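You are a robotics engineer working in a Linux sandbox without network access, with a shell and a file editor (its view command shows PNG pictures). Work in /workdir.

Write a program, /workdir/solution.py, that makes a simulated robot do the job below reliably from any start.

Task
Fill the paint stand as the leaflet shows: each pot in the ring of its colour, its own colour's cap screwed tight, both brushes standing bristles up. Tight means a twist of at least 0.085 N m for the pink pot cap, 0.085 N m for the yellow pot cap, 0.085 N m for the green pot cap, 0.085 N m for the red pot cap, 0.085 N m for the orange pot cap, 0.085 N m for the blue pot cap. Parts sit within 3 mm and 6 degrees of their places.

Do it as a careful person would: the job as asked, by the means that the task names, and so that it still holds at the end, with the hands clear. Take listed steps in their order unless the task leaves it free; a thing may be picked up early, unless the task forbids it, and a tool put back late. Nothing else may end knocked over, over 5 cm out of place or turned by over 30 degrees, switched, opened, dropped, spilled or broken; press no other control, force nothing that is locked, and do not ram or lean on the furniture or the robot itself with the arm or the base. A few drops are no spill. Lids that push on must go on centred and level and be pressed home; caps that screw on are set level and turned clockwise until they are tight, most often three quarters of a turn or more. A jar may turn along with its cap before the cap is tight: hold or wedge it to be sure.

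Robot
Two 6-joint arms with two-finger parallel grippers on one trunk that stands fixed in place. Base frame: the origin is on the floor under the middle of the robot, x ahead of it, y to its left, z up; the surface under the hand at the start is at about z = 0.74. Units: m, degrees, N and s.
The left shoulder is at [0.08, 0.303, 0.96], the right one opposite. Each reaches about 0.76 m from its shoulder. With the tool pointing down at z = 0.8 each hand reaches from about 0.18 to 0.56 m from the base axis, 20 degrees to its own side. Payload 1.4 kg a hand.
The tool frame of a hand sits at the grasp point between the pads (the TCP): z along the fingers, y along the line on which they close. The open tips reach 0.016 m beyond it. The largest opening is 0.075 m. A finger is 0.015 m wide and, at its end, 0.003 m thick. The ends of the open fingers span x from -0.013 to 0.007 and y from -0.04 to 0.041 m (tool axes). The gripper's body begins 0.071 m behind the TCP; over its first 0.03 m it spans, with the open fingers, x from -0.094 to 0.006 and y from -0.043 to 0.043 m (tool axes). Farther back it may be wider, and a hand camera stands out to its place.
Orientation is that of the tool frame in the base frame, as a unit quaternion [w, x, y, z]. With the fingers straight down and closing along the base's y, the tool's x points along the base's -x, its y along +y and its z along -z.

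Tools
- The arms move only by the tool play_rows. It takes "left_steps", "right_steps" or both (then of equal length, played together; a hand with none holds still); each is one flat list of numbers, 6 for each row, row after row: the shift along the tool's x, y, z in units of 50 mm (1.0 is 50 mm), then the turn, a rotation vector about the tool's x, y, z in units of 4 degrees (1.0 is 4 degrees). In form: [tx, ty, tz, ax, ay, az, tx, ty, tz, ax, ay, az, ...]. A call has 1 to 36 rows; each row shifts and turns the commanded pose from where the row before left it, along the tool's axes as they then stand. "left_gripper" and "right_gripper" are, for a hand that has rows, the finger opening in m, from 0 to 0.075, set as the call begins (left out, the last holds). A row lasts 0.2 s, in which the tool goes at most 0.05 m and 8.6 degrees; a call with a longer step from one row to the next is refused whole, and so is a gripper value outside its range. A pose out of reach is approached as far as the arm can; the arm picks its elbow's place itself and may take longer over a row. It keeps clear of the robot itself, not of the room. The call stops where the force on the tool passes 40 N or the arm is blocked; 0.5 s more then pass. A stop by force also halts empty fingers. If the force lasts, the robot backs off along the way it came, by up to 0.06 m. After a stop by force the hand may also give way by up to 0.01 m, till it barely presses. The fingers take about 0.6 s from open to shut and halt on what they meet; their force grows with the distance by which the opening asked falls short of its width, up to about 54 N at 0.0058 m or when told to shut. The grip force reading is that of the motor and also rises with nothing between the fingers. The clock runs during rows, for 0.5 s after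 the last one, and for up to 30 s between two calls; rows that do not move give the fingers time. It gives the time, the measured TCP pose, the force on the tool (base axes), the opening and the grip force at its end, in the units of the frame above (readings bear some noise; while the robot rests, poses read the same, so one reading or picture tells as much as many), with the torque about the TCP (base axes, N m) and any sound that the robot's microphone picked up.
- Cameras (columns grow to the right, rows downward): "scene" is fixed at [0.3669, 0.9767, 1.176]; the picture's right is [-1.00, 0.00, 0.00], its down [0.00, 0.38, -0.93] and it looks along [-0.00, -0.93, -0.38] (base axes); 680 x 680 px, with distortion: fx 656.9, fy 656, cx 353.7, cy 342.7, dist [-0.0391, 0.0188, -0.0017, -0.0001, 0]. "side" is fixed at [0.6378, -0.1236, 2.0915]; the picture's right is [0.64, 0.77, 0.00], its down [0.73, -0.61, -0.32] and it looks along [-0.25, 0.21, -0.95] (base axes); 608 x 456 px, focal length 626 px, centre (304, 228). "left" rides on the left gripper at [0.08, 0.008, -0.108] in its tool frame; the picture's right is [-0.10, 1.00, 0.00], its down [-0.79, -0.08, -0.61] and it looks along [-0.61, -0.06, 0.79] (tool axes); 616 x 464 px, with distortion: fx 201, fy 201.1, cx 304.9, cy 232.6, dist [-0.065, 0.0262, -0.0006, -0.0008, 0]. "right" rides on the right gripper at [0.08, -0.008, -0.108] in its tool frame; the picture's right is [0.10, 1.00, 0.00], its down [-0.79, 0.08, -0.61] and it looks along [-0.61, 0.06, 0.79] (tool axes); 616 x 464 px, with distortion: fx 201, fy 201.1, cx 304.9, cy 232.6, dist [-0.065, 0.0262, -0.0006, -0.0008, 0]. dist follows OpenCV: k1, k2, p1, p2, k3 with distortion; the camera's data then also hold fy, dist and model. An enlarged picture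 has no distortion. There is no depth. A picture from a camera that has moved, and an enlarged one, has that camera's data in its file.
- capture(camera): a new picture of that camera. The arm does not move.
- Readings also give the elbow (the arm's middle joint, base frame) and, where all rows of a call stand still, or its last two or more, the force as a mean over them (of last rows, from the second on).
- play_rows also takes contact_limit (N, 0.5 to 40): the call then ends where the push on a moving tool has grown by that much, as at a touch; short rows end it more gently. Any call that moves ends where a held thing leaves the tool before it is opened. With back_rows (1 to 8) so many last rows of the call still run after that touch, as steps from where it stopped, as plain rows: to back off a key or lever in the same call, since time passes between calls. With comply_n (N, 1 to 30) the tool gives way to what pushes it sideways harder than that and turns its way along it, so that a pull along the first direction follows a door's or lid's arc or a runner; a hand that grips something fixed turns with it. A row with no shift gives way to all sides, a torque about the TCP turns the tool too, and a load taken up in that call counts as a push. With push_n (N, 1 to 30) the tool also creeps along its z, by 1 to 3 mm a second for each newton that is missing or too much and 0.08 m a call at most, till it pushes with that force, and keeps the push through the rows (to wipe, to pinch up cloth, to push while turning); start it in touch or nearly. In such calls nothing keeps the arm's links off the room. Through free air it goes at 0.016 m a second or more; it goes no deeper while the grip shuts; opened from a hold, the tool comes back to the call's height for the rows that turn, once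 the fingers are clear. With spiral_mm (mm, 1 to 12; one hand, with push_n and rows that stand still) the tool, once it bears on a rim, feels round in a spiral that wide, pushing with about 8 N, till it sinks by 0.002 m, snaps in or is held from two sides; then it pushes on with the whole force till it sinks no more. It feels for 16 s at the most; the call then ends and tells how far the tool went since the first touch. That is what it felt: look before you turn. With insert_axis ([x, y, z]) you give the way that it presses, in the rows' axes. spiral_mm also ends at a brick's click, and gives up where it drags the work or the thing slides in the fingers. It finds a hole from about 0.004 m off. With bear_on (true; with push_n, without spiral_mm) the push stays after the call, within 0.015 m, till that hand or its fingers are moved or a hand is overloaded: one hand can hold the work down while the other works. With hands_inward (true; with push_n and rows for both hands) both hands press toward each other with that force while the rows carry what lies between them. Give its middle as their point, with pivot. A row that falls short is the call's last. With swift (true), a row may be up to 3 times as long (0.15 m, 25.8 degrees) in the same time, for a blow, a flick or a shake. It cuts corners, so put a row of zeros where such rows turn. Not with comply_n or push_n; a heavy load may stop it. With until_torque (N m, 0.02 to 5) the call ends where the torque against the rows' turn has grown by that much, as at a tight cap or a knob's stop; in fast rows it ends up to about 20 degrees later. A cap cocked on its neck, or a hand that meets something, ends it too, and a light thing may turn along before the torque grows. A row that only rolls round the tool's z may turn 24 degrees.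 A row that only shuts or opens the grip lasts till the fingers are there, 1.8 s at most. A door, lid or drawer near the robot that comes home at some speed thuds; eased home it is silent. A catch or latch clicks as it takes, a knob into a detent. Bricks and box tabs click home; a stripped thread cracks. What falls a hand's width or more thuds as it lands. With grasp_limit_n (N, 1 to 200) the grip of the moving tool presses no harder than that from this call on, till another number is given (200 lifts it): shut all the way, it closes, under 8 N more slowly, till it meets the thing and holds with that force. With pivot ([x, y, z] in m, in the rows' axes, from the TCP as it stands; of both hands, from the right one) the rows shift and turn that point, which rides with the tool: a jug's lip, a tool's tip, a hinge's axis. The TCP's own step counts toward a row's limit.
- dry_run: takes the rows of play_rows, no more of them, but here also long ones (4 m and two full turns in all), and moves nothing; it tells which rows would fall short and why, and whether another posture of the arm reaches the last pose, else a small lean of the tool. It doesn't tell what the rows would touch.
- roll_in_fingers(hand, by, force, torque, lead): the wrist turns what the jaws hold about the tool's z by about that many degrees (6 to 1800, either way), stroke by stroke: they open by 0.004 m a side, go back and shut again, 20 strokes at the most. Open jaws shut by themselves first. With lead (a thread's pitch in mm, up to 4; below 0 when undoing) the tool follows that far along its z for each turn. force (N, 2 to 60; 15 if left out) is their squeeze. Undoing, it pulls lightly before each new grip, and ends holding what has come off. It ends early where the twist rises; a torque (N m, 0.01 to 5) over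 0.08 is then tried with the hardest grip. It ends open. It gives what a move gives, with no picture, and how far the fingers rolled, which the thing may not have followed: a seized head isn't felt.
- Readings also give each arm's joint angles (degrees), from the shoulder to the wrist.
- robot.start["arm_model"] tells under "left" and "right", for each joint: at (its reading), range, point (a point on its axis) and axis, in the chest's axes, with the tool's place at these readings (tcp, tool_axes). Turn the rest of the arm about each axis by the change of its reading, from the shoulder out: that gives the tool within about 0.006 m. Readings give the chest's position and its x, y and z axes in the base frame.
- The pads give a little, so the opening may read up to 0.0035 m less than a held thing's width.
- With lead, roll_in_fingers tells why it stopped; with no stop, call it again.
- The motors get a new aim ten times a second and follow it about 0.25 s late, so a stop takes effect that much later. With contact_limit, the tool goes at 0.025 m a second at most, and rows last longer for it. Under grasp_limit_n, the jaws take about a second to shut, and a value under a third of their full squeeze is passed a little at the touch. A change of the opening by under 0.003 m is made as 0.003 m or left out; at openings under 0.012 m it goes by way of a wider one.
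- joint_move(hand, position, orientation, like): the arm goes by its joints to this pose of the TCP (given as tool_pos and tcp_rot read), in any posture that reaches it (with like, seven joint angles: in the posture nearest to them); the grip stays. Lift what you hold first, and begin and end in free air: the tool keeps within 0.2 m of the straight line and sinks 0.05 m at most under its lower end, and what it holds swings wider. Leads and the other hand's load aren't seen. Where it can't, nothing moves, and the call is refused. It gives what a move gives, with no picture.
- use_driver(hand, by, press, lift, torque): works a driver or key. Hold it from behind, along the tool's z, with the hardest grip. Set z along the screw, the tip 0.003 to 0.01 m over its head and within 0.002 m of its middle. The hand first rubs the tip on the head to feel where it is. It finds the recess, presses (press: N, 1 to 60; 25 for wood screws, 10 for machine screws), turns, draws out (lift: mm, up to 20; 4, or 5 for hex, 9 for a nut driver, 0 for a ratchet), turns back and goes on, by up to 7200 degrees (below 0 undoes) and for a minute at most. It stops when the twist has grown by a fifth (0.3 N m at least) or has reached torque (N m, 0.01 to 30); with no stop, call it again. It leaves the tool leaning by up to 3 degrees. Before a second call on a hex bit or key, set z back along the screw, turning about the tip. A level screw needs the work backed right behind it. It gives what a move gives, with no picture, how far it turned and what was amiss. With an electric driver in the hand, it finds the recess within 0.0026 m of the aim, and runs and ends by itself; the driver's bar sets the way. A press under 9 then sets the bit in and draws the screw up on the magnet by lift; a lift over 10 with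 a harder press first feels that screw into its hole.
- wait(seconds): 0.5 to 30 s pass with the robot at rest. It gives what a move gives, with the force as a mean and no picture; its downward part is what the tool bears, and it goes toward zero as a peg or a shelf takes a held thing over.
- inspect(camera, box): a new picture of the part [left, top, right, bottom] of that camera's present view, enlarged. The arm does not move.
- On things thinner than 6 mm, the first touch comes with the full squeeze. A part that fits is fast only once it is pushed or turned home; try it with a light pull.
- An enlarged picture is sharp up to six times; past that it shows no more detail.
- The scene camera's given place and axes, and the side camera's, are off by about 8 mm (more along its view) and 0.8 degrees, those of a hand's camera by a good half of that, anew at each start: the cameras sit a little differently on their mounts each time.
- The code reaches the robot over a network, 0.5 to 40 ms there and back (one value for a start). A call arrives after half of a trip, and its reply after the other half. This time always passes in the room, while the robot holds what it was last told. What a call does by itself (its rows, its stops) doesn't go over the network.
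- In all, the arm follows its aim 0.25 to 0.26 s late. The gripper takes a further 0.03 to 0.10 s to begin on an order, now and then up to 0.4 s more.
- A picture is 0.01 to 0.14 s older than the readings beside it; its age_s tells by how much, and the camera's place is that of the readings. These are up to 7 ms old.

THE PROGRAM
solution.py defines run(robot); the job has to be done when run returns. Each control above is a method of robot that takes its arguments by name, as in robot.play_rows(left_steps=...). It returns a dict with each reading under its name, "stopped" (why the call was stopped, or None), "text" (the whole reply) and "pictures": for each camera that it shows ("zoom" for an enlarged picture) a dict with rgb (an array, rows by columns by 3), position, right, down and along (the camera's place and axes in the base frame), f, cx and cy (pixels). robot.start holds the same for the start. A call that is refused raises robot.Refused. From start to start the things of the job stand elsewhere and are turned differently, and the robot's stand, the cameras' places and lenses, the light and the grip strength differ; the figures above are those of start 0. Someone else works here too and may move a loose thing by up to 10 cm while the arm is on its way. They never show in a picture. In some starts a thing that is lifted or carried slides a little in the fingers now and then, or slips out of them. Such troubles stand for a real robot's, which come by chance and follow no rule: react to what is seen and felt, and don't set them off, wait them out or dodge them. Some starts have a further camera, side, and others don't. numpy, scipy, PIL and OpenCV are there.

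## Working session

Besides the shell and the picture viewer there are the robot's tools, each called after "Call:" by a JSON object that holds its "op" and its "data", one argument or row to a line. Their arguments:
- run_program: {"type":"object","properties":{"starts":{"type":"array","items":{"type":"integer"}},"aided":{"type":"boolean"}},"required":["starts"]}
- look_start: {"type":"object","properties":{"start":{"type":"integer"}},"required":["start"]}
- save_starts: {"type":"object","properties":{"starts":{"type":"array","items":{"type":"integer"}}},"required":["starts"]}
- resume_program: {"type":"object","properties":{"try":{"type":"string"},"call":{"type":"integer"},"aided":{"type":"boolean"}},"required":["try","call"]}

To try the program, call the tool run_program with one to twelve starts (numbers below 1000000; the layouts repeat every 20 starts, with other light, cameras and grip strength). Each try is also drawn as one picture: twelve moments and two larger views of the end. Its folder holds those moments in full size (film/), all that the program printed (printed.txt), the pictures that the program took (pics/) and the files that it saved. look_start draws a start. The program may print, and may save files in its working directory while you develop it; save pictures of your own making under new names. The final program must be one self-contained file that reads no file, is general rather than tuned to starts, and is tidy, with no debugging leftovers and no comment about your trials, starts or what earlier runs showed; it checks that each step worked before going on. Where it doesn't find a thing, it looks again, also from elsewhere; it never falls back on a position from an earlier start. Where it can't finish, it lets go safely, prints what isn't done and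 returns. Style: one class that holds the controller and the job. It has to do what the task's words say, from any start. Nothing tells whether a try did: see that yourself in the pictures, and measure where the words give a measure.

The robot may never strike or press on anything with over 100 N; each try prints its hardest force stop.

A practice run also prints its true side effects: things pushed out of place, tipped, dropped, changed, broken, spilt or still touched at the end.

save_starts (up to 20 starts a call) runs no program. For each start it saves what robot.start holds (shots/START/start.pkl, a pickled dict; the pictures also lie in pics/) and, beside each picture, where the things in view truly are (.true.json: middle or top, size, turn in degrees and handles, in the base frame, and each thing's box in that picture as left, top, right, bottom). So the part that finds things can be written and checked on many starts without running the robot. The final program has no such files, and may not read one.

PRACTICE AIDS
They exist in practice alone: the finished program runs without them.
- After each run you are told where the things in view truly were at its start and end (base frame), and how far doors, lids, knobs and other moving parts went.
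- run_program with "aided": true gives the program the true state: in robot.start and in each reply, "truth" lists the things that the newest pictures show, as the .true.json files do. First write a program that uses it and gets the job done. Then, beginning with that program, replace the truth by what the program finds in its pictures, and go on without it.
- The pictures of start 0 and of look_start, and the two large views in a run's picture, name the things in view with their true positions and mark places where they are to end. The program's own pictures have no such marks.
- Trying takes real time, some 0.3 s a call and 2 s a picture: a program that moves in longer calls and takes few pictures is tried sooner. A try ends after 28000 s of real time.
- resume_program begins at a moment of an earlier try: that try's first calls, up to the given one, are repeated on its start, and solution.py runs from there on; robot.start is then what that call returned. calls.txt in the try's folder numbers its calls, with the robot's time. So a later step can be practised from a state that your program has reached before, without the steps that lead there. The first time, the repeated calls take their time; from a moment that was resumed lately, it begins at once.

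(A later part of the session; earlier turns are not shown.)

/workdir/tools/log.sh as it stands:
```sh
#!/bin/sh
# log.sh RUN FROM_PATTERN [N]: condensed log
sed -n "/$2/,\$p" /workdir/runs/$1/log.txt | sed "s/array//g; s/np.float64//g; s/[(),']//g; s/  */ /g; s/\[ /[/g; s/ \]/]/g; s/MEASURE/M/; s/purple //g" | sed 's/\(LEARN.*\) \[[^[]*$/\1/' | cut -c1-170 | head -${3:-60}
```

```bash
cd /workdir; grep -h "Setback\|STOP\|ERR" runs/045_start134/log.txt runs/045_start121/log.txt | cut -c1-150; grep -n "=====\|DROP" runs/045_start134/log.txt | cut -c1-130 | sed -n 9,22p; grep -h DROP runs/045_start121/log.txt | cut -c1-130 | head -7
```

```text
STOP 252 play_rows stopped in row 3 (left hand): the force on the tool passed its limit at 43 N (the readings are from after the stop); the commanded 
ERR RuntimeError('the left hand cannot bring the red pot to [ 0.53  -0.071  0.761]')
Setback: the fingers did not shut on the purple brush
Setback: the fingers did not shut on the purple brush
Setback: the fingers did not shut on the purple brush
Setback: the fingers did not shut on the purple brush
Setback: the right hand cannot reach [ 0.357 -0.404  0.816]
Setback: the right hand cannot reach [ 0.383 -0.342  0.798]
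Setback: the right hand cannot reach [ 0.383 -0.343  0.798]
Setback: the right hand cannot reach [ 0.378 -0.344  0.798]
Setback: the right hand cannot reach [ 0.377 -0.344  0.797]
Setback: the right hand cannot reach [ 0.368 -0.35   0.798]
Setback: the pink cap is not seen well
Setback: no hand can bring the red cap to its place
Setback: no hand can bring the red cap to its place
Setback: no hand can bring the red cap to its place
Setback: no hand can bring the red cap to its place
Setback: no hand can bring the red cap to its place
Setback: no hand can bring the red cap to its place
ERR ValueError('The truth value of an array with more than one element is ambiguous. Use a.any() or a.all()')
149:===== orange pot
159:DROP 241 orange pot [0.372 0.196 0.841] ([0.303, 0.338, 0.761], -152.0, 90) stand [0.222 0.088]
160:===== red pot
170:===== green cap
179:DROP 270 green cap [0.446 0.048 0.831] ([0.473, 0.03, 0.78], -112.0, 180) stand [0.065 0.034]
180:===== yellow cap
189:DROP 289 yellow cap [ 0.472 -0.237  0.816] ([0.461, -0.244, 0.751], -30.0, 0) stand [-0.22   0.046]
190:===== pink cap
199:DROP 307 pink cap [ 0.462 -0.079  0.831] ([0.453, -0.088, 0.8], -46.0, 16) stand [-0.063  0.035]
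200:===== blue cap
209:DROP 325 blue cap [ 0.439 -0.24   0.8  ] ([0.427, -0.247, 0.751], -66.0, 0) stand [-0.22   0.079]
210:===== orange cap
219:DROP 343 orange cap [ 0.505 -0.131  0.833] ([0.498, -0.139, 0.78], -50.0, 0) stand [-0.121 -0.001]
220:===== red cap
DROP 73 green pot [0.508 0.077 0.804] ([0.51, 0.083, 0.792], -131.0, 0) stand [ 0.021 -0.045]
DROP 117 yellow pot [0.541 0.193 0.809] ([0.539, 0.198, 0.773], -162.0, 0) stand [-0.032 -0.154]
DROP 159 pink pot [0.63  0.135 0.827] ([0.625, 0.155, 0.758], -58.0, 0) stand [-0.11  -0.082]
DROP 209 blue pot [0.494 0.107 0.814] ([0.466, 0.131, 0.758], -149.0, 0) stand [ 0.028 -0.076]
DROP 253 orange pot [0.442 0.261 0.796] ([0.442, 0.265, 0.763], -117.0, 0) stand [ 0.052 -0.237]
DROP 293 red pot [0.59  0.076 0.811] ([0.597, 0.094, 0.785], -28.0, 53) stand [-0.062 -0.029]
DROP 312 green cap [ 0.503 -0.106  0.821] ([0.543, -0.066, 0.746], -12.0, 180) stand [0.056 0.135]
```

```bash
cd /workdir
tools/log.sh 045_start134 "===== red pot" 10; tools/log.sh 045_start134 "===== purple brush" 34; sed -n '244,253p' runs/045_start134/calls.txt | tr '\n' ';'
```

```text
===== red pot
ROUTE red pot 3.9 left 0.024 35 -2 []
NOTICE 248 left [red pot]
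M 249 red pot [10 10 6] [0.8 -0.4 0.1] 0.8
M 251 red pot [10 10 6] [1.5 -0.2 1.3] 1.0
STOP 252 play_rows stopped in row 3 left hand: the force on the tool passed its limit at 43 N the readings are from after the stop; the commanded pose is now the measured
AT 253 [8.9 2.2 11.8]
CLASP 254 red pot 0.0308
M 256 red pot 5 5 5 [-0.1 -0.2 0.1] 3.1
ERR RuntimeErrorthe left hand cannot bring the red pot to [0.53 -0.071 0.761]
===== brush
ROUTE brush 11.6 right 0.045 80 5 [0.098 0.7853981633974483]
NOTICE 368 right [brush]
M 369 brush [10 10 6] [-0.4 -0.2 1.4] 0.7
M 371 brush [10 10 6] [0.5 0.7 -0.5] 0.4
AT 372 [-10. 1.6 4.8]
CLASP 373 brush 0.0222
Setback: the fingers did not shut on the brush
ROUTE brush 11.6 right 0.045 80 5 [0.098 0.7853981633974483]
NOTICE 377 right [brush]
M 378 brush [10 10 6] [2.3 0.2 0.9] 0.1
M 380 brush [10 10 6] [0.2 0.3 0.3] 0.2
AT 381 [-9.8 3.9 4.]
CLASP 382 brush 0.0226
Setback: the fingers did not shut on the brush
ROUTE brush 11.6 right 0.045 80 5 [0.098 0.7853981633974483]
NOTICE 386 right [brush]
M 387 brush [10 10 6] [1.7 0.1 1.1] 0.3
M 389 brush [10 10 6] [-0.3 -0.1 -0.] 0.1
AT 390 [-9.2 3.6 3.3]
CLASP 391 brush 0.0168
Setback: the fingers did not shut on the brush
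ROUTE brush 11.6 right 0.045 80 4 [0.098 0.7853981633974483]
NOTICE 395 right [brush]
M 396 brush [10 10 6] [-0.1 -0.1 -4.3] 0.5
M 398 brush [10 10 6] [2.1 0.5 5.1] 0.4
AT 399 [-8.6 4.5 2.6]
CLASP 400 brush 0.0164
Setback: the fingers did not shut on the brush
ROUTE brush 11.6 right 0.045 80 5 [0.098 0.7853981633974483]
NOTICE 404 right [brush]
M 405 brush [10 10 6] [2.3 0.4 1.] 0.3
M 407 brush [10 10 6] [-0.1 -0.2 -0.] 0.3
AT 408 [-7.4 6.6 2.]
244 323.7 s play_rows;245 323.8 s inspect;246 326.9 s play_rows;247 328.3 s play_rows;248 328.3 s inspect;249 328.6 s inspect;250 330.5 s play_rows;251 330.5 s inspect;252 331.6 s play_rows;253 333.6 s wait;
```

```bash
cd /workdir && ls runs/045_start134/views | tr -d '.pkl' | awk '$1>240 && $1<258 || $1>363 && $1<390' | tr '\n' ' '
```

```text
0241 0243 0245 0248 0249 0251 0256 0365 0368 0369 0371 0377 0378 0380 0386 0387 0389 
```

```bash
cd /workdir && ls && wc -l src/*.py
```

```text
__pycache__
ck
exp
pics
runs
shots
solution.py
src
start0
tools
v
  256 src/10_geometry.py
  215 src/20_vision.py
  166 src/30_parts.py
  336 src/40_control.py
  164 src/50_plan.py
  341 src/60_job.py
   17 src/90_run.py
 1495 total
```

```bash
cd /workdir && cat src/10_geometry.py src/20_vision.py
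```

```text
"""Fills the paint stand in the leaflet's order: six pots, six caps, two brushes."""
from itertools import product
from types import SimpleNamespace

import cv2
import numpy as np
from scipy.linalg import block_diag
from scipy.ndimage import gaussian_filter1d
from scipy.optimize import least_squares, linear_sum_assignment, minimize
from scipy.spatial.transform import Rotation

DEG = np.pi / 180
MM = 0.001
UP = np.array([0.0, 0.0, 1.0])
NO_FORCE = np.zeros(3)
HANDS = ("left", "right")
Setback = RuntimeError  # raised where a step did not work and has to be tried again

# The arms. Joints: base, shoulder, elbow, wrist pitch, wrist yaw, roll.
BASE = {"left": np.array([0.06, 0.3, 0.96]), "right": np.array([0.06, -0.3, 0.96])}
SHOULDER, UPPER_ARM, FOREARM, WRIST = 0.02, 0.264, np.array([0.245, 0.0, 0.06]), 0.074
WRIST_TO_TCP = np.array([-0.044, 0.0, -0.1663])
TOOL_DOWN = np.diag([-1.0, 1.0, -1.0])
JOINT_RANGE = np.array([[-148, 148], [-88, 118], [14, 175], [-88, 88], [-88, 88], [-118, 118]]) * DEG
JOINT_LAG = np.array([0.25, 0.55, 0.35, 0.25, 0.38, 0.28]) * DEG
LEAST_ELBOW = 38 * DEG
BEAM_X, BEAM_Z = 0.175, 0.86
STIFFNESS = np.array([80.0, 80.0, 80.0, 10.0, 10.0, 10.0])
BACKLASH = np.r_[[0.07 * DEG] * 6, [0] * 6, [0.3 * MM] * 3, [0] * 3]

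# The hands, in the tool's frame. Balls (x, y, z, radius) cover them; a finger's y counts from its pad.
TIP_CORNER = np.array([5.0, 1.5, 16.0]) * MM
PAD = np.array([-1.0, 0.0, 11.0]) * MM
FINGER_BALLS = np.array([[2, 2, 13, 3], [-4, 2, 13, 3], [1, 3, 3, 5], [-9, 3, 2, 5], [0, 5, -10, 7],
                         [-15, 5, -10, 7], [-2, 7, -25, 9], [-28, 7, -25, 9], [-5, 12, -48, 14],
                         [-50, 9, -45, 13], [-90, 9, -50, 13]]) * MM
BODY_BALLS = np.array([[85, 0, -115, 19], [50, 0, -115, 12], [15, 0, -115, 12], [-15, 0, -85, 25],
                       [-80, 0, -85, 28], [-44, 0, -130, 35]]) * MM

# The stand, in its own frame: the origin is the middle of its top.
TABLE_Z, TRAY_Z, TRAY_RIM_Z, STAND_Z = 0.74, 0.745, 0.76, 0.774
STAND_HALF = np.array([0.145, 0.075])
STAND_DOUBT, STAND_CREEP = np.array([0.05, 0.05, 0.3]), np.array([0.1 * MM, 0.1 * MM, 0.03 * DEG])
WELLS = {"green": (0.064, 0.034), "yellow": (0.0, 0.034), "pink": (-0.064, 0.034),
         "blue": (0.064, -0.034), "orange": (0.0, -0.034), "red": (-0.064, -0.034)}
BRUSH_HOLES = ((0.122, 0.034), (-0.122, 0.034))
FREE_CORNERS = ((0.118, -0.042), (-0.118, -0.042))
RING_OUTER, RING_INNER, HOLE_RADIUS = 24.55 * MM, 18.1 * MM, 7.65 * MM
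RING_HUE = {"pink": 47, "yellow": -87, "green": -162, "red": 10, "orange": -37, "blue": 114}

# The parts are round. Heights on them count from the middle of their foot.
LENGTH = {"pot": 0.036, "cap": 0.012, "brush": 0.136}
RADIUS = {"pot": 0.016, "cap": 0.016, "brush": 0.007}
OPENING = {"pot": 0.048, "cap": 0.046, "brush": 0.032}
SEAT = {"pot": -0.013, "cap": 0.014, "brush": -0.027}
RIM, THREAD_START, PITCH = 0.023, 0.017, 0.0025
HANDLE_GRIP, FERRULE_GRIP, BRUSH_REST_Z = 0.045, 0.098, 0.762

# How the hands work. An approach is the turn and tilt that a hand prefers; each setback brings on the next.
# A lookout is a distance from the arm's base, a turn inward and a tilt.
GRIP_FORCE, PRESS_FORCE, WEDGE_FORCE = 30, 26, 10
TIGHT, ROLL_FRICTION, LEAST_TURN, MOST_TURN = 0.085, 0.03, 450 * DEG, 900 * DEG
HOVER = 0.05 * UP
HOOK_TILT, HOOK_OFFSET = 5 * DEG, 3 * MM
APPROACHES = np.array([[0, 15], [30, 25], [-30, 8], [-30, 25], [30, 8], [55, 15], [-55, 15]]) * DEG
LOOKOUTS = ((0.25, 0, -8), (0.42, 0, 10), (0.42, 30, 10), (0.26, 35, -8), (0.49, 5, 25), (0.49, 35, 25),
            (0.38, -30, 10), (0.34, 65, 5))

# Each paint's range of hues and least saturation, and the lines on each part that pictures are matched with:
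# (radius, height, which half) for circles, (radius, from height, to height) for sides, in millimetres.
PAINTS = {"green": (-175, -115, 0.3), "yellow": (-105, -73, 0.62), "orange": (-73, -22, 0.58), "red": (-22, 15, 0.42),
          "pink": (15, 43, 0.4), "purple": (38, 75, 0.3), "blue": (85, 140, 0.27)}
WOOD = np.array([0.18, -0.29])
CIRCLES = {"pot": ((14.35, 35.5, "far"), (16.1, 19.05, "near"), (15.7, 4.55, "near")),
           "cap": ((11.3, 12.0, "whole"), (14.95, 11.5, "far"), (15.6, 0.3, "near")),
           "brush": ((5.5, 0.0, "near"), (6.2, 88.0, "band"))}
ROUGHLY = np.array([10, 10, 6])
SIDES = {"pot": (14.35, 34, 35), "cap": (15.68, 1, 9), "brush": (7.0, 4, 72)}


# ---------------------------------------------------------------- geometry

def rot_x(a):
    c, s = np.cos(a), np.sin(a)
    return np.array([[1, 0, 0], [0, c, -s], [0, s, c]])


def rot_y(a):
    c, s = np.cos(a), np.sin(a)
    return np.array([[c, 0, s], [0, 1, 0], [-s, 0, c]])


def rot_z(a):
    c, s = np.cos(a), np.sin(a)
    return np.array([[c, -s, 0], [s, c, 0], [0, 0, 1]])


def rot(vector):
    return cv2.Rodrigues(np.asarray(vector, float))[0]


def rotvec(matrix):
    return Rotation.from_matrix(matrix).as_rotvec()


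def norm(v):
    return np.linalg.norm(v, axis=-1)


def unit(v):
    return v / (norm(v)[..., None] + 1e-12)


def wrap(angle):
    return (angle + np.pi) % (2 * np.pi) - np.pi


def align(a, b):
    """The smallest rotation that takes the direction a to the direction b."""
    axis = np.cross(a, b)
    return rot(unit(axis) * np.arctan2(norm(axis), a @ b))


def tool(heading, tilt):
    """Fingers closing level, facing along heading, tilted forward from straight down."""
    return rot_z(heading) @ rot_y(-tilt) @ TOOL_DOWN


def grasp_pose(foot, axis, height, tilt, heading):
    """The tool's pose with the pads at this height on a part, tilted from the part's axis."""
    R = align(UP, axis) @ tool(heading, tilt)
    return foot + height * axis - R @ PAD, R


def grasps(kind):
    """The grasps that suit a kind of part: the pads' height on it and the tool's tilt."""
    if kind == "brush":
        return [(FERRULE_GRIP, tilt) for tilt in np.arange(45, 76, 5) * DEG]
    lowest = 0.016 if kind == "pot" else 0.001
    return [(lowest + 0.005 * np.cos(tilt) + 0.007 * np.sin(tilt), tilt) for tilt in np.arange(0, 56, 5) * DEG]


def facing(direction):
    return np.array([np.cos(direction), np.sin(direction), 0.0])


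def other(hand):
    return HANDS[1 - HANDS.index(hand)]


def bearing(hand, point):
    return np.arctan2(point[1] - BASE[hand][1], point[0] - BASE[hand][0])


def forward(hand, q):
    """The tool's place and axes, with a point on each joint's axis and that axis."""
    turret = rot_z(q[0])
    shoulder = BASE[hand] + turret[:, 0] * SHOULDER
    elbow = shoulder + (turret @ rot_y(q[1]))[:, 2] * UPPER_ARM
    knuckle = elbow + turret @ rot_y(q[1] + q[2] - np.pi / 2) @ FOREARM
    pitched = turret @ rot_y(q[1] + q[2] + q[3] - np.pi)
    wrist = knuckle - pitched[:, 2] * WRIST
    flange = pitched @ rot_x(q[4]) @ rot_z(q[5])
    points = np.array([BASE[hand], shoulder, elbow, knuckle, wrist, wrist])
    axes = np.array([UP, turret[:, 1], turret[:, 1], turret[:, 1], pitched[:, 0], flange[:, 2]])
    return wrist + flange @ WRIST_TO_TCP, flange @ TOOL_DOWN, points, axes


def jacobian(hand, q, offset=np.zeros(3)):
    """How the joints move and turn a point that rides with the tool."""
    p, R, points, axes = forward(hand, q)
    return np.vstack([np.cross(axes, p + R @ offset - points).T, axes.T])


def inverse(hand, p, R, margin=0.0):
    """The joint angles for a tool pose, or None where the arm cannot take it."""
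    flange = R @ TOOL_DOWN
    w = p - flange @ WRIST_TO_TCP - BASE[hand]
    turret = np.arctan2(w[1], w[0])
    n = rot_z(-turret) @ flange
    pitch = np.arctan2(n[0, 2], n[2, 2])
    out, up = np.hypot(w[0], w[1]) + WRIST * np.sin(pitch) - SHOULDER, w[2] + WRIST * np.cos(pitch)
    fore = np.hypot(FOREARM[0], FOREARM[2])
    cosine = (out ** 2 + up ** 2 - UPPER_ARM ** 2 - fore ** 2) / (2 * UPPER_ARM * fore)
    if abs(cosine) > 1:
        return None
    bend = np.arccos(cosine)
    shoulder = np.arctan2(out, up) - np.arctan2(fore * np.sin(bend), UPPER_ARM + fore * cosine)
    elbow = bend + np.arctan2(FOREARM[2], FOREARM[0])
    q = np.array([turret, shoulder, elbow, pitch + np.pi - shoulder - elbow,
                  -np.arcsin(np.clip(n[1, 2], -1, 1)), np.arctan2(n[1, 0], n[1, 1])])
    inside = (q > JOINT_RANGE[:, 0] + margin) & (q < JOINT_RANGE[:, 1] - margin)
    return q if inside.all() else None


def joint_steps(hand, start, end):
    """Even steps from one set of joint angles to another, one for each row."""
    way = norm(forward(hand, end)[0] - forward(hand, start)[0])
    count = int(np.ceil(max(way / 0.03, np.abs(end - start).max() / (6 * DEG)) - 0.02))
    return [start + (end - start) * (step + 1) / count for step in range(count)]


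def weight_torques(hand, q):
    """Roughly what the arm's weight asks of each joint, less its usual value (N m)."""
    _, R, points, axes = forward(hand, q)
    centres = np.vstack([(points[1:4] + points[2:5]) / 2, points[4] + R[:, 2] * 0.06])
    moments = np.cross(centres[None] - points[:, None], -9.8 * UP) @ axes[:, :, None]
    masses = np.array([[0, 0, 0, 0], [1.2, 1, 0.45, 1], [0, 1, 0.45, 1], [0, 0, 0.45, 1],
                       [0, 0, 0, 1], [0, 0, 0, 0]])
    return (masses * moments[..., 0]).sum(1) - [0, 9.5, 5, 0.4, 0, 0]


def bent_pose(hand, q, errors):
    """Where the fingers truly are, given joint zeros, sag and a fixed offset of the hand."""
    p, R = forward(hand, q + errors[:6] + errors[6:12] * weight_torques(hand, q))[:2]
    return p + R @ errors[12:15], R @ rot(errors[15:18])


def hand_balls(p, R, opening):
    """Balls that cover both fingers and then the rest of the hand."""
    finger = FINGER_BALLS + [0, opening / 2, 0, 0]
    balls = np.vstack([finger, finger * [1, -1, 1, 1], BODY_BALLS])
    return np.c_[p + balls[:, :3] @ R.T, balls[:, 3]]


def make_part(kind, colour, place):
    """A part's record. It lies at foot and axis, or sits at held_foot and held_axis in the frame of a hand.

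    home is its place in the stand's frame, and spot is where it is there, once it has been put in."""
    return SimpleNamespace(kind=kind, colour=colour, name=f"{colour} {kind}", home=np.r_[place, SEAT[kind]],
                           foot=None, axis=UP, hand=None, held_foot=None, held_axis=None,
                           lean=2 * DEG, origin=None, onward=[], spot=None, misses=0, tight=kind != "cap", done=False)


def distance_to_part(points, kind, foot, axis):
    along = (points - foot) @ axis
    beside = norm(points - foot - along[:, None] * axis) - RADIUS[kind]
    beyond = np.abs(along - LENGTH[kind] / 2) - LENGTH[kind] / 2
    return np.hypot(np.maximum(beside, 0), np.maximum(beyond, 0))


def read_pose(reply, hand):
    w, x, y, z = reply[hand + "_tcp_rot"]
    return np.array(reply[hand + "_tool_pos"], float), Rotation.from_quat([x, y, z, w]).as_matrix()


def read_joints(reply, hand):
    """The joint readings, sharpened by the finer reading of the tool's pose."""
    q = (np.array(reply[hand + "_joint angles"])[[0, 1, 3, 4, 5, 6]] - [0, 0, 0, 0, 90, 0]) * DEG
    q *= [-1, 1, 1, 1, 1, 1] if hand == "left" else [1, 1, 1, 1, -1, -1]
    (p, R), (p0, R0) = read_pose(reply, hand), forward(hand, q)[:2]
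    weights = np.repeat([1 / (0.08 * MM), 1 / (0.06 * DEG)], 3)
    rows = np.vstack([jacobian(hand, q) * weights[:, None], np.eye(6) / (0.035 * DEG)])
    misses = np.r_[np.r_[p - p0, rotvec(R @ R0.T)] * weights, np.zeros(6)]
    return q + np.linalg.lstsq(rows, misses, rcond=None)[0]


# ---------------------------------------------------------------- pictures

def make_view(picture, p, R, cast):
    """A picture with its lens, its colour cast and the best known place and axes of its camera."""
    return SimpleNamespace(rgb=picture["rgb"].astype(np.float32), p=p, R=R, cast=cast,
                           f=np.array([picture["f"], picture.get("fy", picture["f"])]),
                           centre=np.array([picture["cx"], picture["cy"]]) - 0.5,
                           dist=np.array(picture.get("dist", np.zeros(5)))[:4])


def pixels(view, points):
    """Pixels of points that are given in the camera's frame."""
    depth = np.maximum(points[..., 2], 1e-3)
    x, y = np.clip(points[..., 0] / depth, -4, 4), np.clip(points[..., 1] / depth, -4, 4)
    k1, k2, p1, p2 = view.dist
    r2 = x * x + y * y
    gain = 1 + k1 * r2 + k2 * r2 * r2
    return np.stack([x * gain + 2 * p1 * x * y + p2 * (r2 + 2 * x * x),
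                     y * gain + p1 * (r2 + 2 * y * y) + 2 * p2 * x * y], -1) * view.f + view.centre


def project(view, points):
    return pixels(view, (points - view.p) @ view.R)


def sample(view, uv):
    """The colours at these pixels; black outside the picture."""
    grid = uv.astype(np.float32).reshape(-1, uv.shape[-2], 2)
    return cv2.remap(view.rgb, grid, None, cv2.INTER_LINEAR).reshape(*uv.shape[:-1], 3)


def chroma(rgb):
    """Red and blue over green, as logarithms: brightness drops out, a colour cast is a shift."""
    level = np.log(rgb + 8.0)
    return np.stack([level[..., 0] - level[..., 1], level[..., 2] - level[..., 1]], -1)


def wood_chroma(rgb, cast):
    """The tint of the wood among these colours."""
    rgb = rgb.reshape(-1, 3)[::7]
    tints, wood = chroma(rgb[rgb[:, 1] > 60]), WOOD + cast
    for radius in (0.13, 0.1, 0.07):
        near = tints[norm(tints - wood) < radius]
        if len(near) > 100:
            wood = np.median(near, 0)
    return wood


def along_hue(tints, degrees):
    """How far tints go along a hue, and how far they lie beside it."""
    c, s = np.cos(degrees * DEG), np.sin(degrees * DEG)
    return tints @ [c, s], np.abs(tints @ [-s, c])


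def circle(count):
    angles = np.arange(count) * 2 * np.pi / count
    return np.stack([np.cos(angles), np.sin(angles), np.zeros(count)], 1)


def find_edges(view, uv, normals, reach, gap, fits):
    """Looks along each normal for the sharpest step whose two sides pass fits(before, after).

    reach and gap are in pixels. Gives each step's distance from uv, NaN where there is none."""
    count, index = len(uv), np.arange(61)[None]
    half = np.broadcast_to(reach + gap, count)[:, None]
    spacing = half / 30
    colours = sample(view, uv[:, None] + ((index - 30) * spacing)[..., None] * normals[:, None])
    side = np.maximum(np.round(np.broadcast_to(gap, count)[:, None] / spacing).astype(int), 1)
    rows = np.arange(count)[:, None]
    before, after = colours[rows, np.clip(index - side, 0, 60)], colours[rows, np.clip(index + side, 0, 60)]
    valid = fits(before, after) & (index >= side) & (index <= 60 - side)
    valid &= (before.max(-1) > 0) & (after.max(-1) > 0)
    strength = norm(gaussian_filter1d(colours, 1.5, axis=1, order=1)) * valid
    best = strength.argmax(1)[:, None]
    a, b = before[rows, best], after[rows, best]
    share = ((colours - b) * (a - b)).sum(-1) / (((a - b) ** 2).sum(-1) + 1)
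    offset = best - side - 30.5 + (share * (np.abs(index - best) <= side)).sum(1, keepdims=True)
    return np.where(strength.max(1) > 0, (offset * spacing)[:, 0], np.nan)


def outline_normals(view, points, tangents, outward):
    """Pixels of outline points (camera frame), their outward normals and the pixels per metre."""
    uv = pixels(view, points)
    along = pixels(view, points + 1e-4 * tangents) - uv
    normals = unit(np.stack([along[:, 1], -along[:, 0]], 1))
    scale = (normals * (pixels(view, points + 1e-4 * outward) - uv)).sum(1) / 1e-4
    return uv, normals * np.sign(scale)[:, None], np.abs(scale)


def ring_mask(rgb, wood, colour):
    along, beside = along_hue(chroma(rgb) - wood, RING_HUE[colour])
    return (along > (0.45 if colour == "blue" else 0.28)) & (beside < 0.45 * along) & (rgb.max(-1) > 45)


def ring_scores(rgb, wood, colour, step):
    """For a picture of the stand's plane: how much each place looks like that ring's middle."""
    size = int(0.03 / step)
    radius = np.hypot(*np.mgrid[-size:size + 1, -size:size + 1]) * step
    band = (radius > RING_INNER) & (radius < RING_OUTER)
    rest = (radius < RING_INNER - 3 * MM) | ((radius > RING_OUTER + 2 * MM) & (radius < 0.03))
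    kernel = (band / band.sum() - rest / rest.sum()).astype(np.float32)
    mask = ring_mask(rgb, wood, colour).astype(np.float32)
    return cv2.filter2D(mask, -1, kernel, borderType=cv2.BORDER_CONSTANT)


def spot_stand(view):
    """The stand's rough place (x, y, turn) and how well its rings match, from any view."""
    step = 2.5 * MM
    xs, ys = np.arange(0.15, 0.85, step), np.arange(-0.4, 0.45, step)
    grid = np.stack([*np.meshgrid(xs, ys), np.full((len(ys), len(xs)), STAND_Z)], -1)
    rgb = sample(view, project(view, grid))
    wood = wood_chroma(rgb, view.cast)
    scores = {colour: cv2.dilate(np.maximum(ring_scores(rgb, wood, colour, step), 0), np.ones((7, 7)))
              for colour in WELLS}
    best = (0.0, None)
    for turn in np.arange(0, 360, 4) * DEG:
        total = 0
        for colour, well in WELLS.items():
            shift = np.c_[np.eye(2), -rot_z(turn)[:2, :2] @ well / step]
            total = total + cv2.warpAffine(scores[colour], shift, (len(xs), len(ys)))
        total = cv2.GaussianBlur(total, (0, 0), 1.5)
        row, column = np.unravel_index(total.argmax(), total.shape)
        if total[row, column] > best[0]:
            best = (total[row, column], np.array([xs[column], ys[row], turn]))
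    return best


def match_rings(view, R, t, wood):
    """Shifts the stand's pose in the camera's frame till the rings lie on their colours."""
    step = 2 * MM
    x, y = np.meshgrid(np.arange(-70, 71) * step, np.arange(-55, 56) * step)
    grid = np.stack([x, y, 0 * x], -1)
    uv = pixels(view, grid @ R.T + t)
    rgb, model, seen = sample(view, uv), [], []
    for colour, (wx, wy) in WELLS.items():
        scores = ring_scores(rgb, wood, colour, step) * (np.hypot(x - wx, y - wy) < 0.035)
        peak = np.unravel_index(scores.argmax(), scores.shape)
        if scores[peak] > 0.25:
            model.append([wx, wy, 0])
            seen.append(uv[peak])
    if len(model) < 2:
        return R, t

    def misses(d):
        off = pixels(view, model @ (rot(d[:3]) @ R).T + t + d[3:]) - seen
        return np.r_[off.ravel() * 150 / view.f[0], d[:3] / 0.04, d[3:] / 0.01]

    d = least_squares(misses, np.zeros(6), loss="soft_l1").x
    return rot(d[:3]) @ R, t + d[3:]


def ring_edges(view, R, t, reach, wood):
    """Points of the rings' and holes' edges: in the stand's frame, in the picture, and their normals."""
    spokes, found = circle(48), []
    edges = [(colour, well, *edge) for colour, well in WELLS.items()
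             for edge in ((RING_OUTER, 1, 2 * MM), (RING_INNER, -1, MM))]
    for colour, middle, radius, sign, gap in edges + [(None, hole, HOLE_RADIUS, 1, MM) for hole in BRUSH_HOLES]:
        def fits(within, beyond):
            bare = (norm(chroma(beyond) - wood) < 0.27) & (beyond.min(-1) > 25)
            if colour:
                return bare & ring_mask(within, wood, colour) & (beyond.sum(-1) > 0.8 * within.sum(-1))
            return bare & (within.sum(-1) < 0.7 * beyond.sum(-1)) & (within[..., 2] < within[..., 1] + 3)

        model = np.r_[middle, 0] + radius * spokes
        points = model @ R.T + t
        uv, normals, scale = outline_normals(view, points, np.cross(UP, spokes) @ R.T, sign * spokes @ R.T)
        offset = find_edges(view, uv, normals, np.clip(reach * scale, 2, 40), np.clip(gap * scale, 1.2, 4), fits)
        keep = ~np.isnan(offset) & (points[:, 2] > 0.02) & (scale > 330)
        found.append(np.c_[model, uv + (offset[:, None] + 0.35) * normals, normals][keep])
    return np.vstack(found)


def fit_stand(view, place, axes, rough):
    """The stand's pose in the camera's frame, with the fit's information matrix, or None."""
    R, t, wood = view.R.T @ axes, view.R.T @ (place - view.p), wood_chroma(view.rgb, view.cast)
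    if rough:
        R, t = match_rings(view, R, t, wood)
    for reach, scale in ((8 * MM, 4.0), (4 * MM, 2.0), (2 * MM, 1.0), (MM, 0.5))[not rough:]:
        edges = ring_edges(view, R, t, reach, wood)
        if len(edges) < 28:
            return None

        def misses(d):
            off = pixels(view, edges[:, :3] @ (rot(d[:3]) @ R).T + t + d[3:]) - edges[:, 3:5]
            return np.r_[(off * edges[:, 5:]).sum(1), d[:3] / 0.05, d[3:] / 0.02]

        fit = least_squares(misses, np.zeros(6), loss="cauchy", f_scale=scale, x_scale=[1, 1, 1, 0.1, 0.1, 0.1])
        R, t = rot(fit.x[:3]) @ R, t + fit.x[3:]
    good = np.abs(fit.fun[:-6]) < 0.8
    if good.sum() < 28 or good.mean() < 0.55:
        return None
    return R, t, fit.jac.T @ fit.jac


def find_tip(view, guess, ahead):
    """The pixel of a fingertip's end near the guess; ahead is the way that the finger points."""
    size = int(view.f[0] * 0.1)
    across = np.array([-ahead[1], ahead[0]])
    a, b = np.mgrid[-size:size + 1, -size:size + 1]
    rgb = cv2.GaussianBlur(sample(view, guess - a[..., None] * ahead + b[..., None] * across), (0, 0), 0.8)
    level = rgb.max(-1)
    dark = np.percentile(level[-size // 3:], 10)
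    light = np.percentile(level[:size], 70)
    mask = cv2.morphologyEx((level < dark + 0.4 * (light - dark)).astype(np.uint8), cv2.MORPH_OPEN, np.ones((5, 5)))
    labels = cv2.connectedComponents(mask)[1]
    if light < 2 * dark or not labels[-1].any():
        return None
    finger = labels == np.bincount(labels[-1][labels[-1] > 0]).argmax()
    top, millimetre = finger.any(1).argmax(), view.f[0] / 145
    columns = np.nonzero(finger[top + 1:top + int(1.5 * millimetre)])[1]
    if top == 0 or not len(columns) or np.ptp(columns) > 6 * millimetre:
        return None
    return guess + (size - top + 0.5) * ahead + (columns.mean() - size) * across
```

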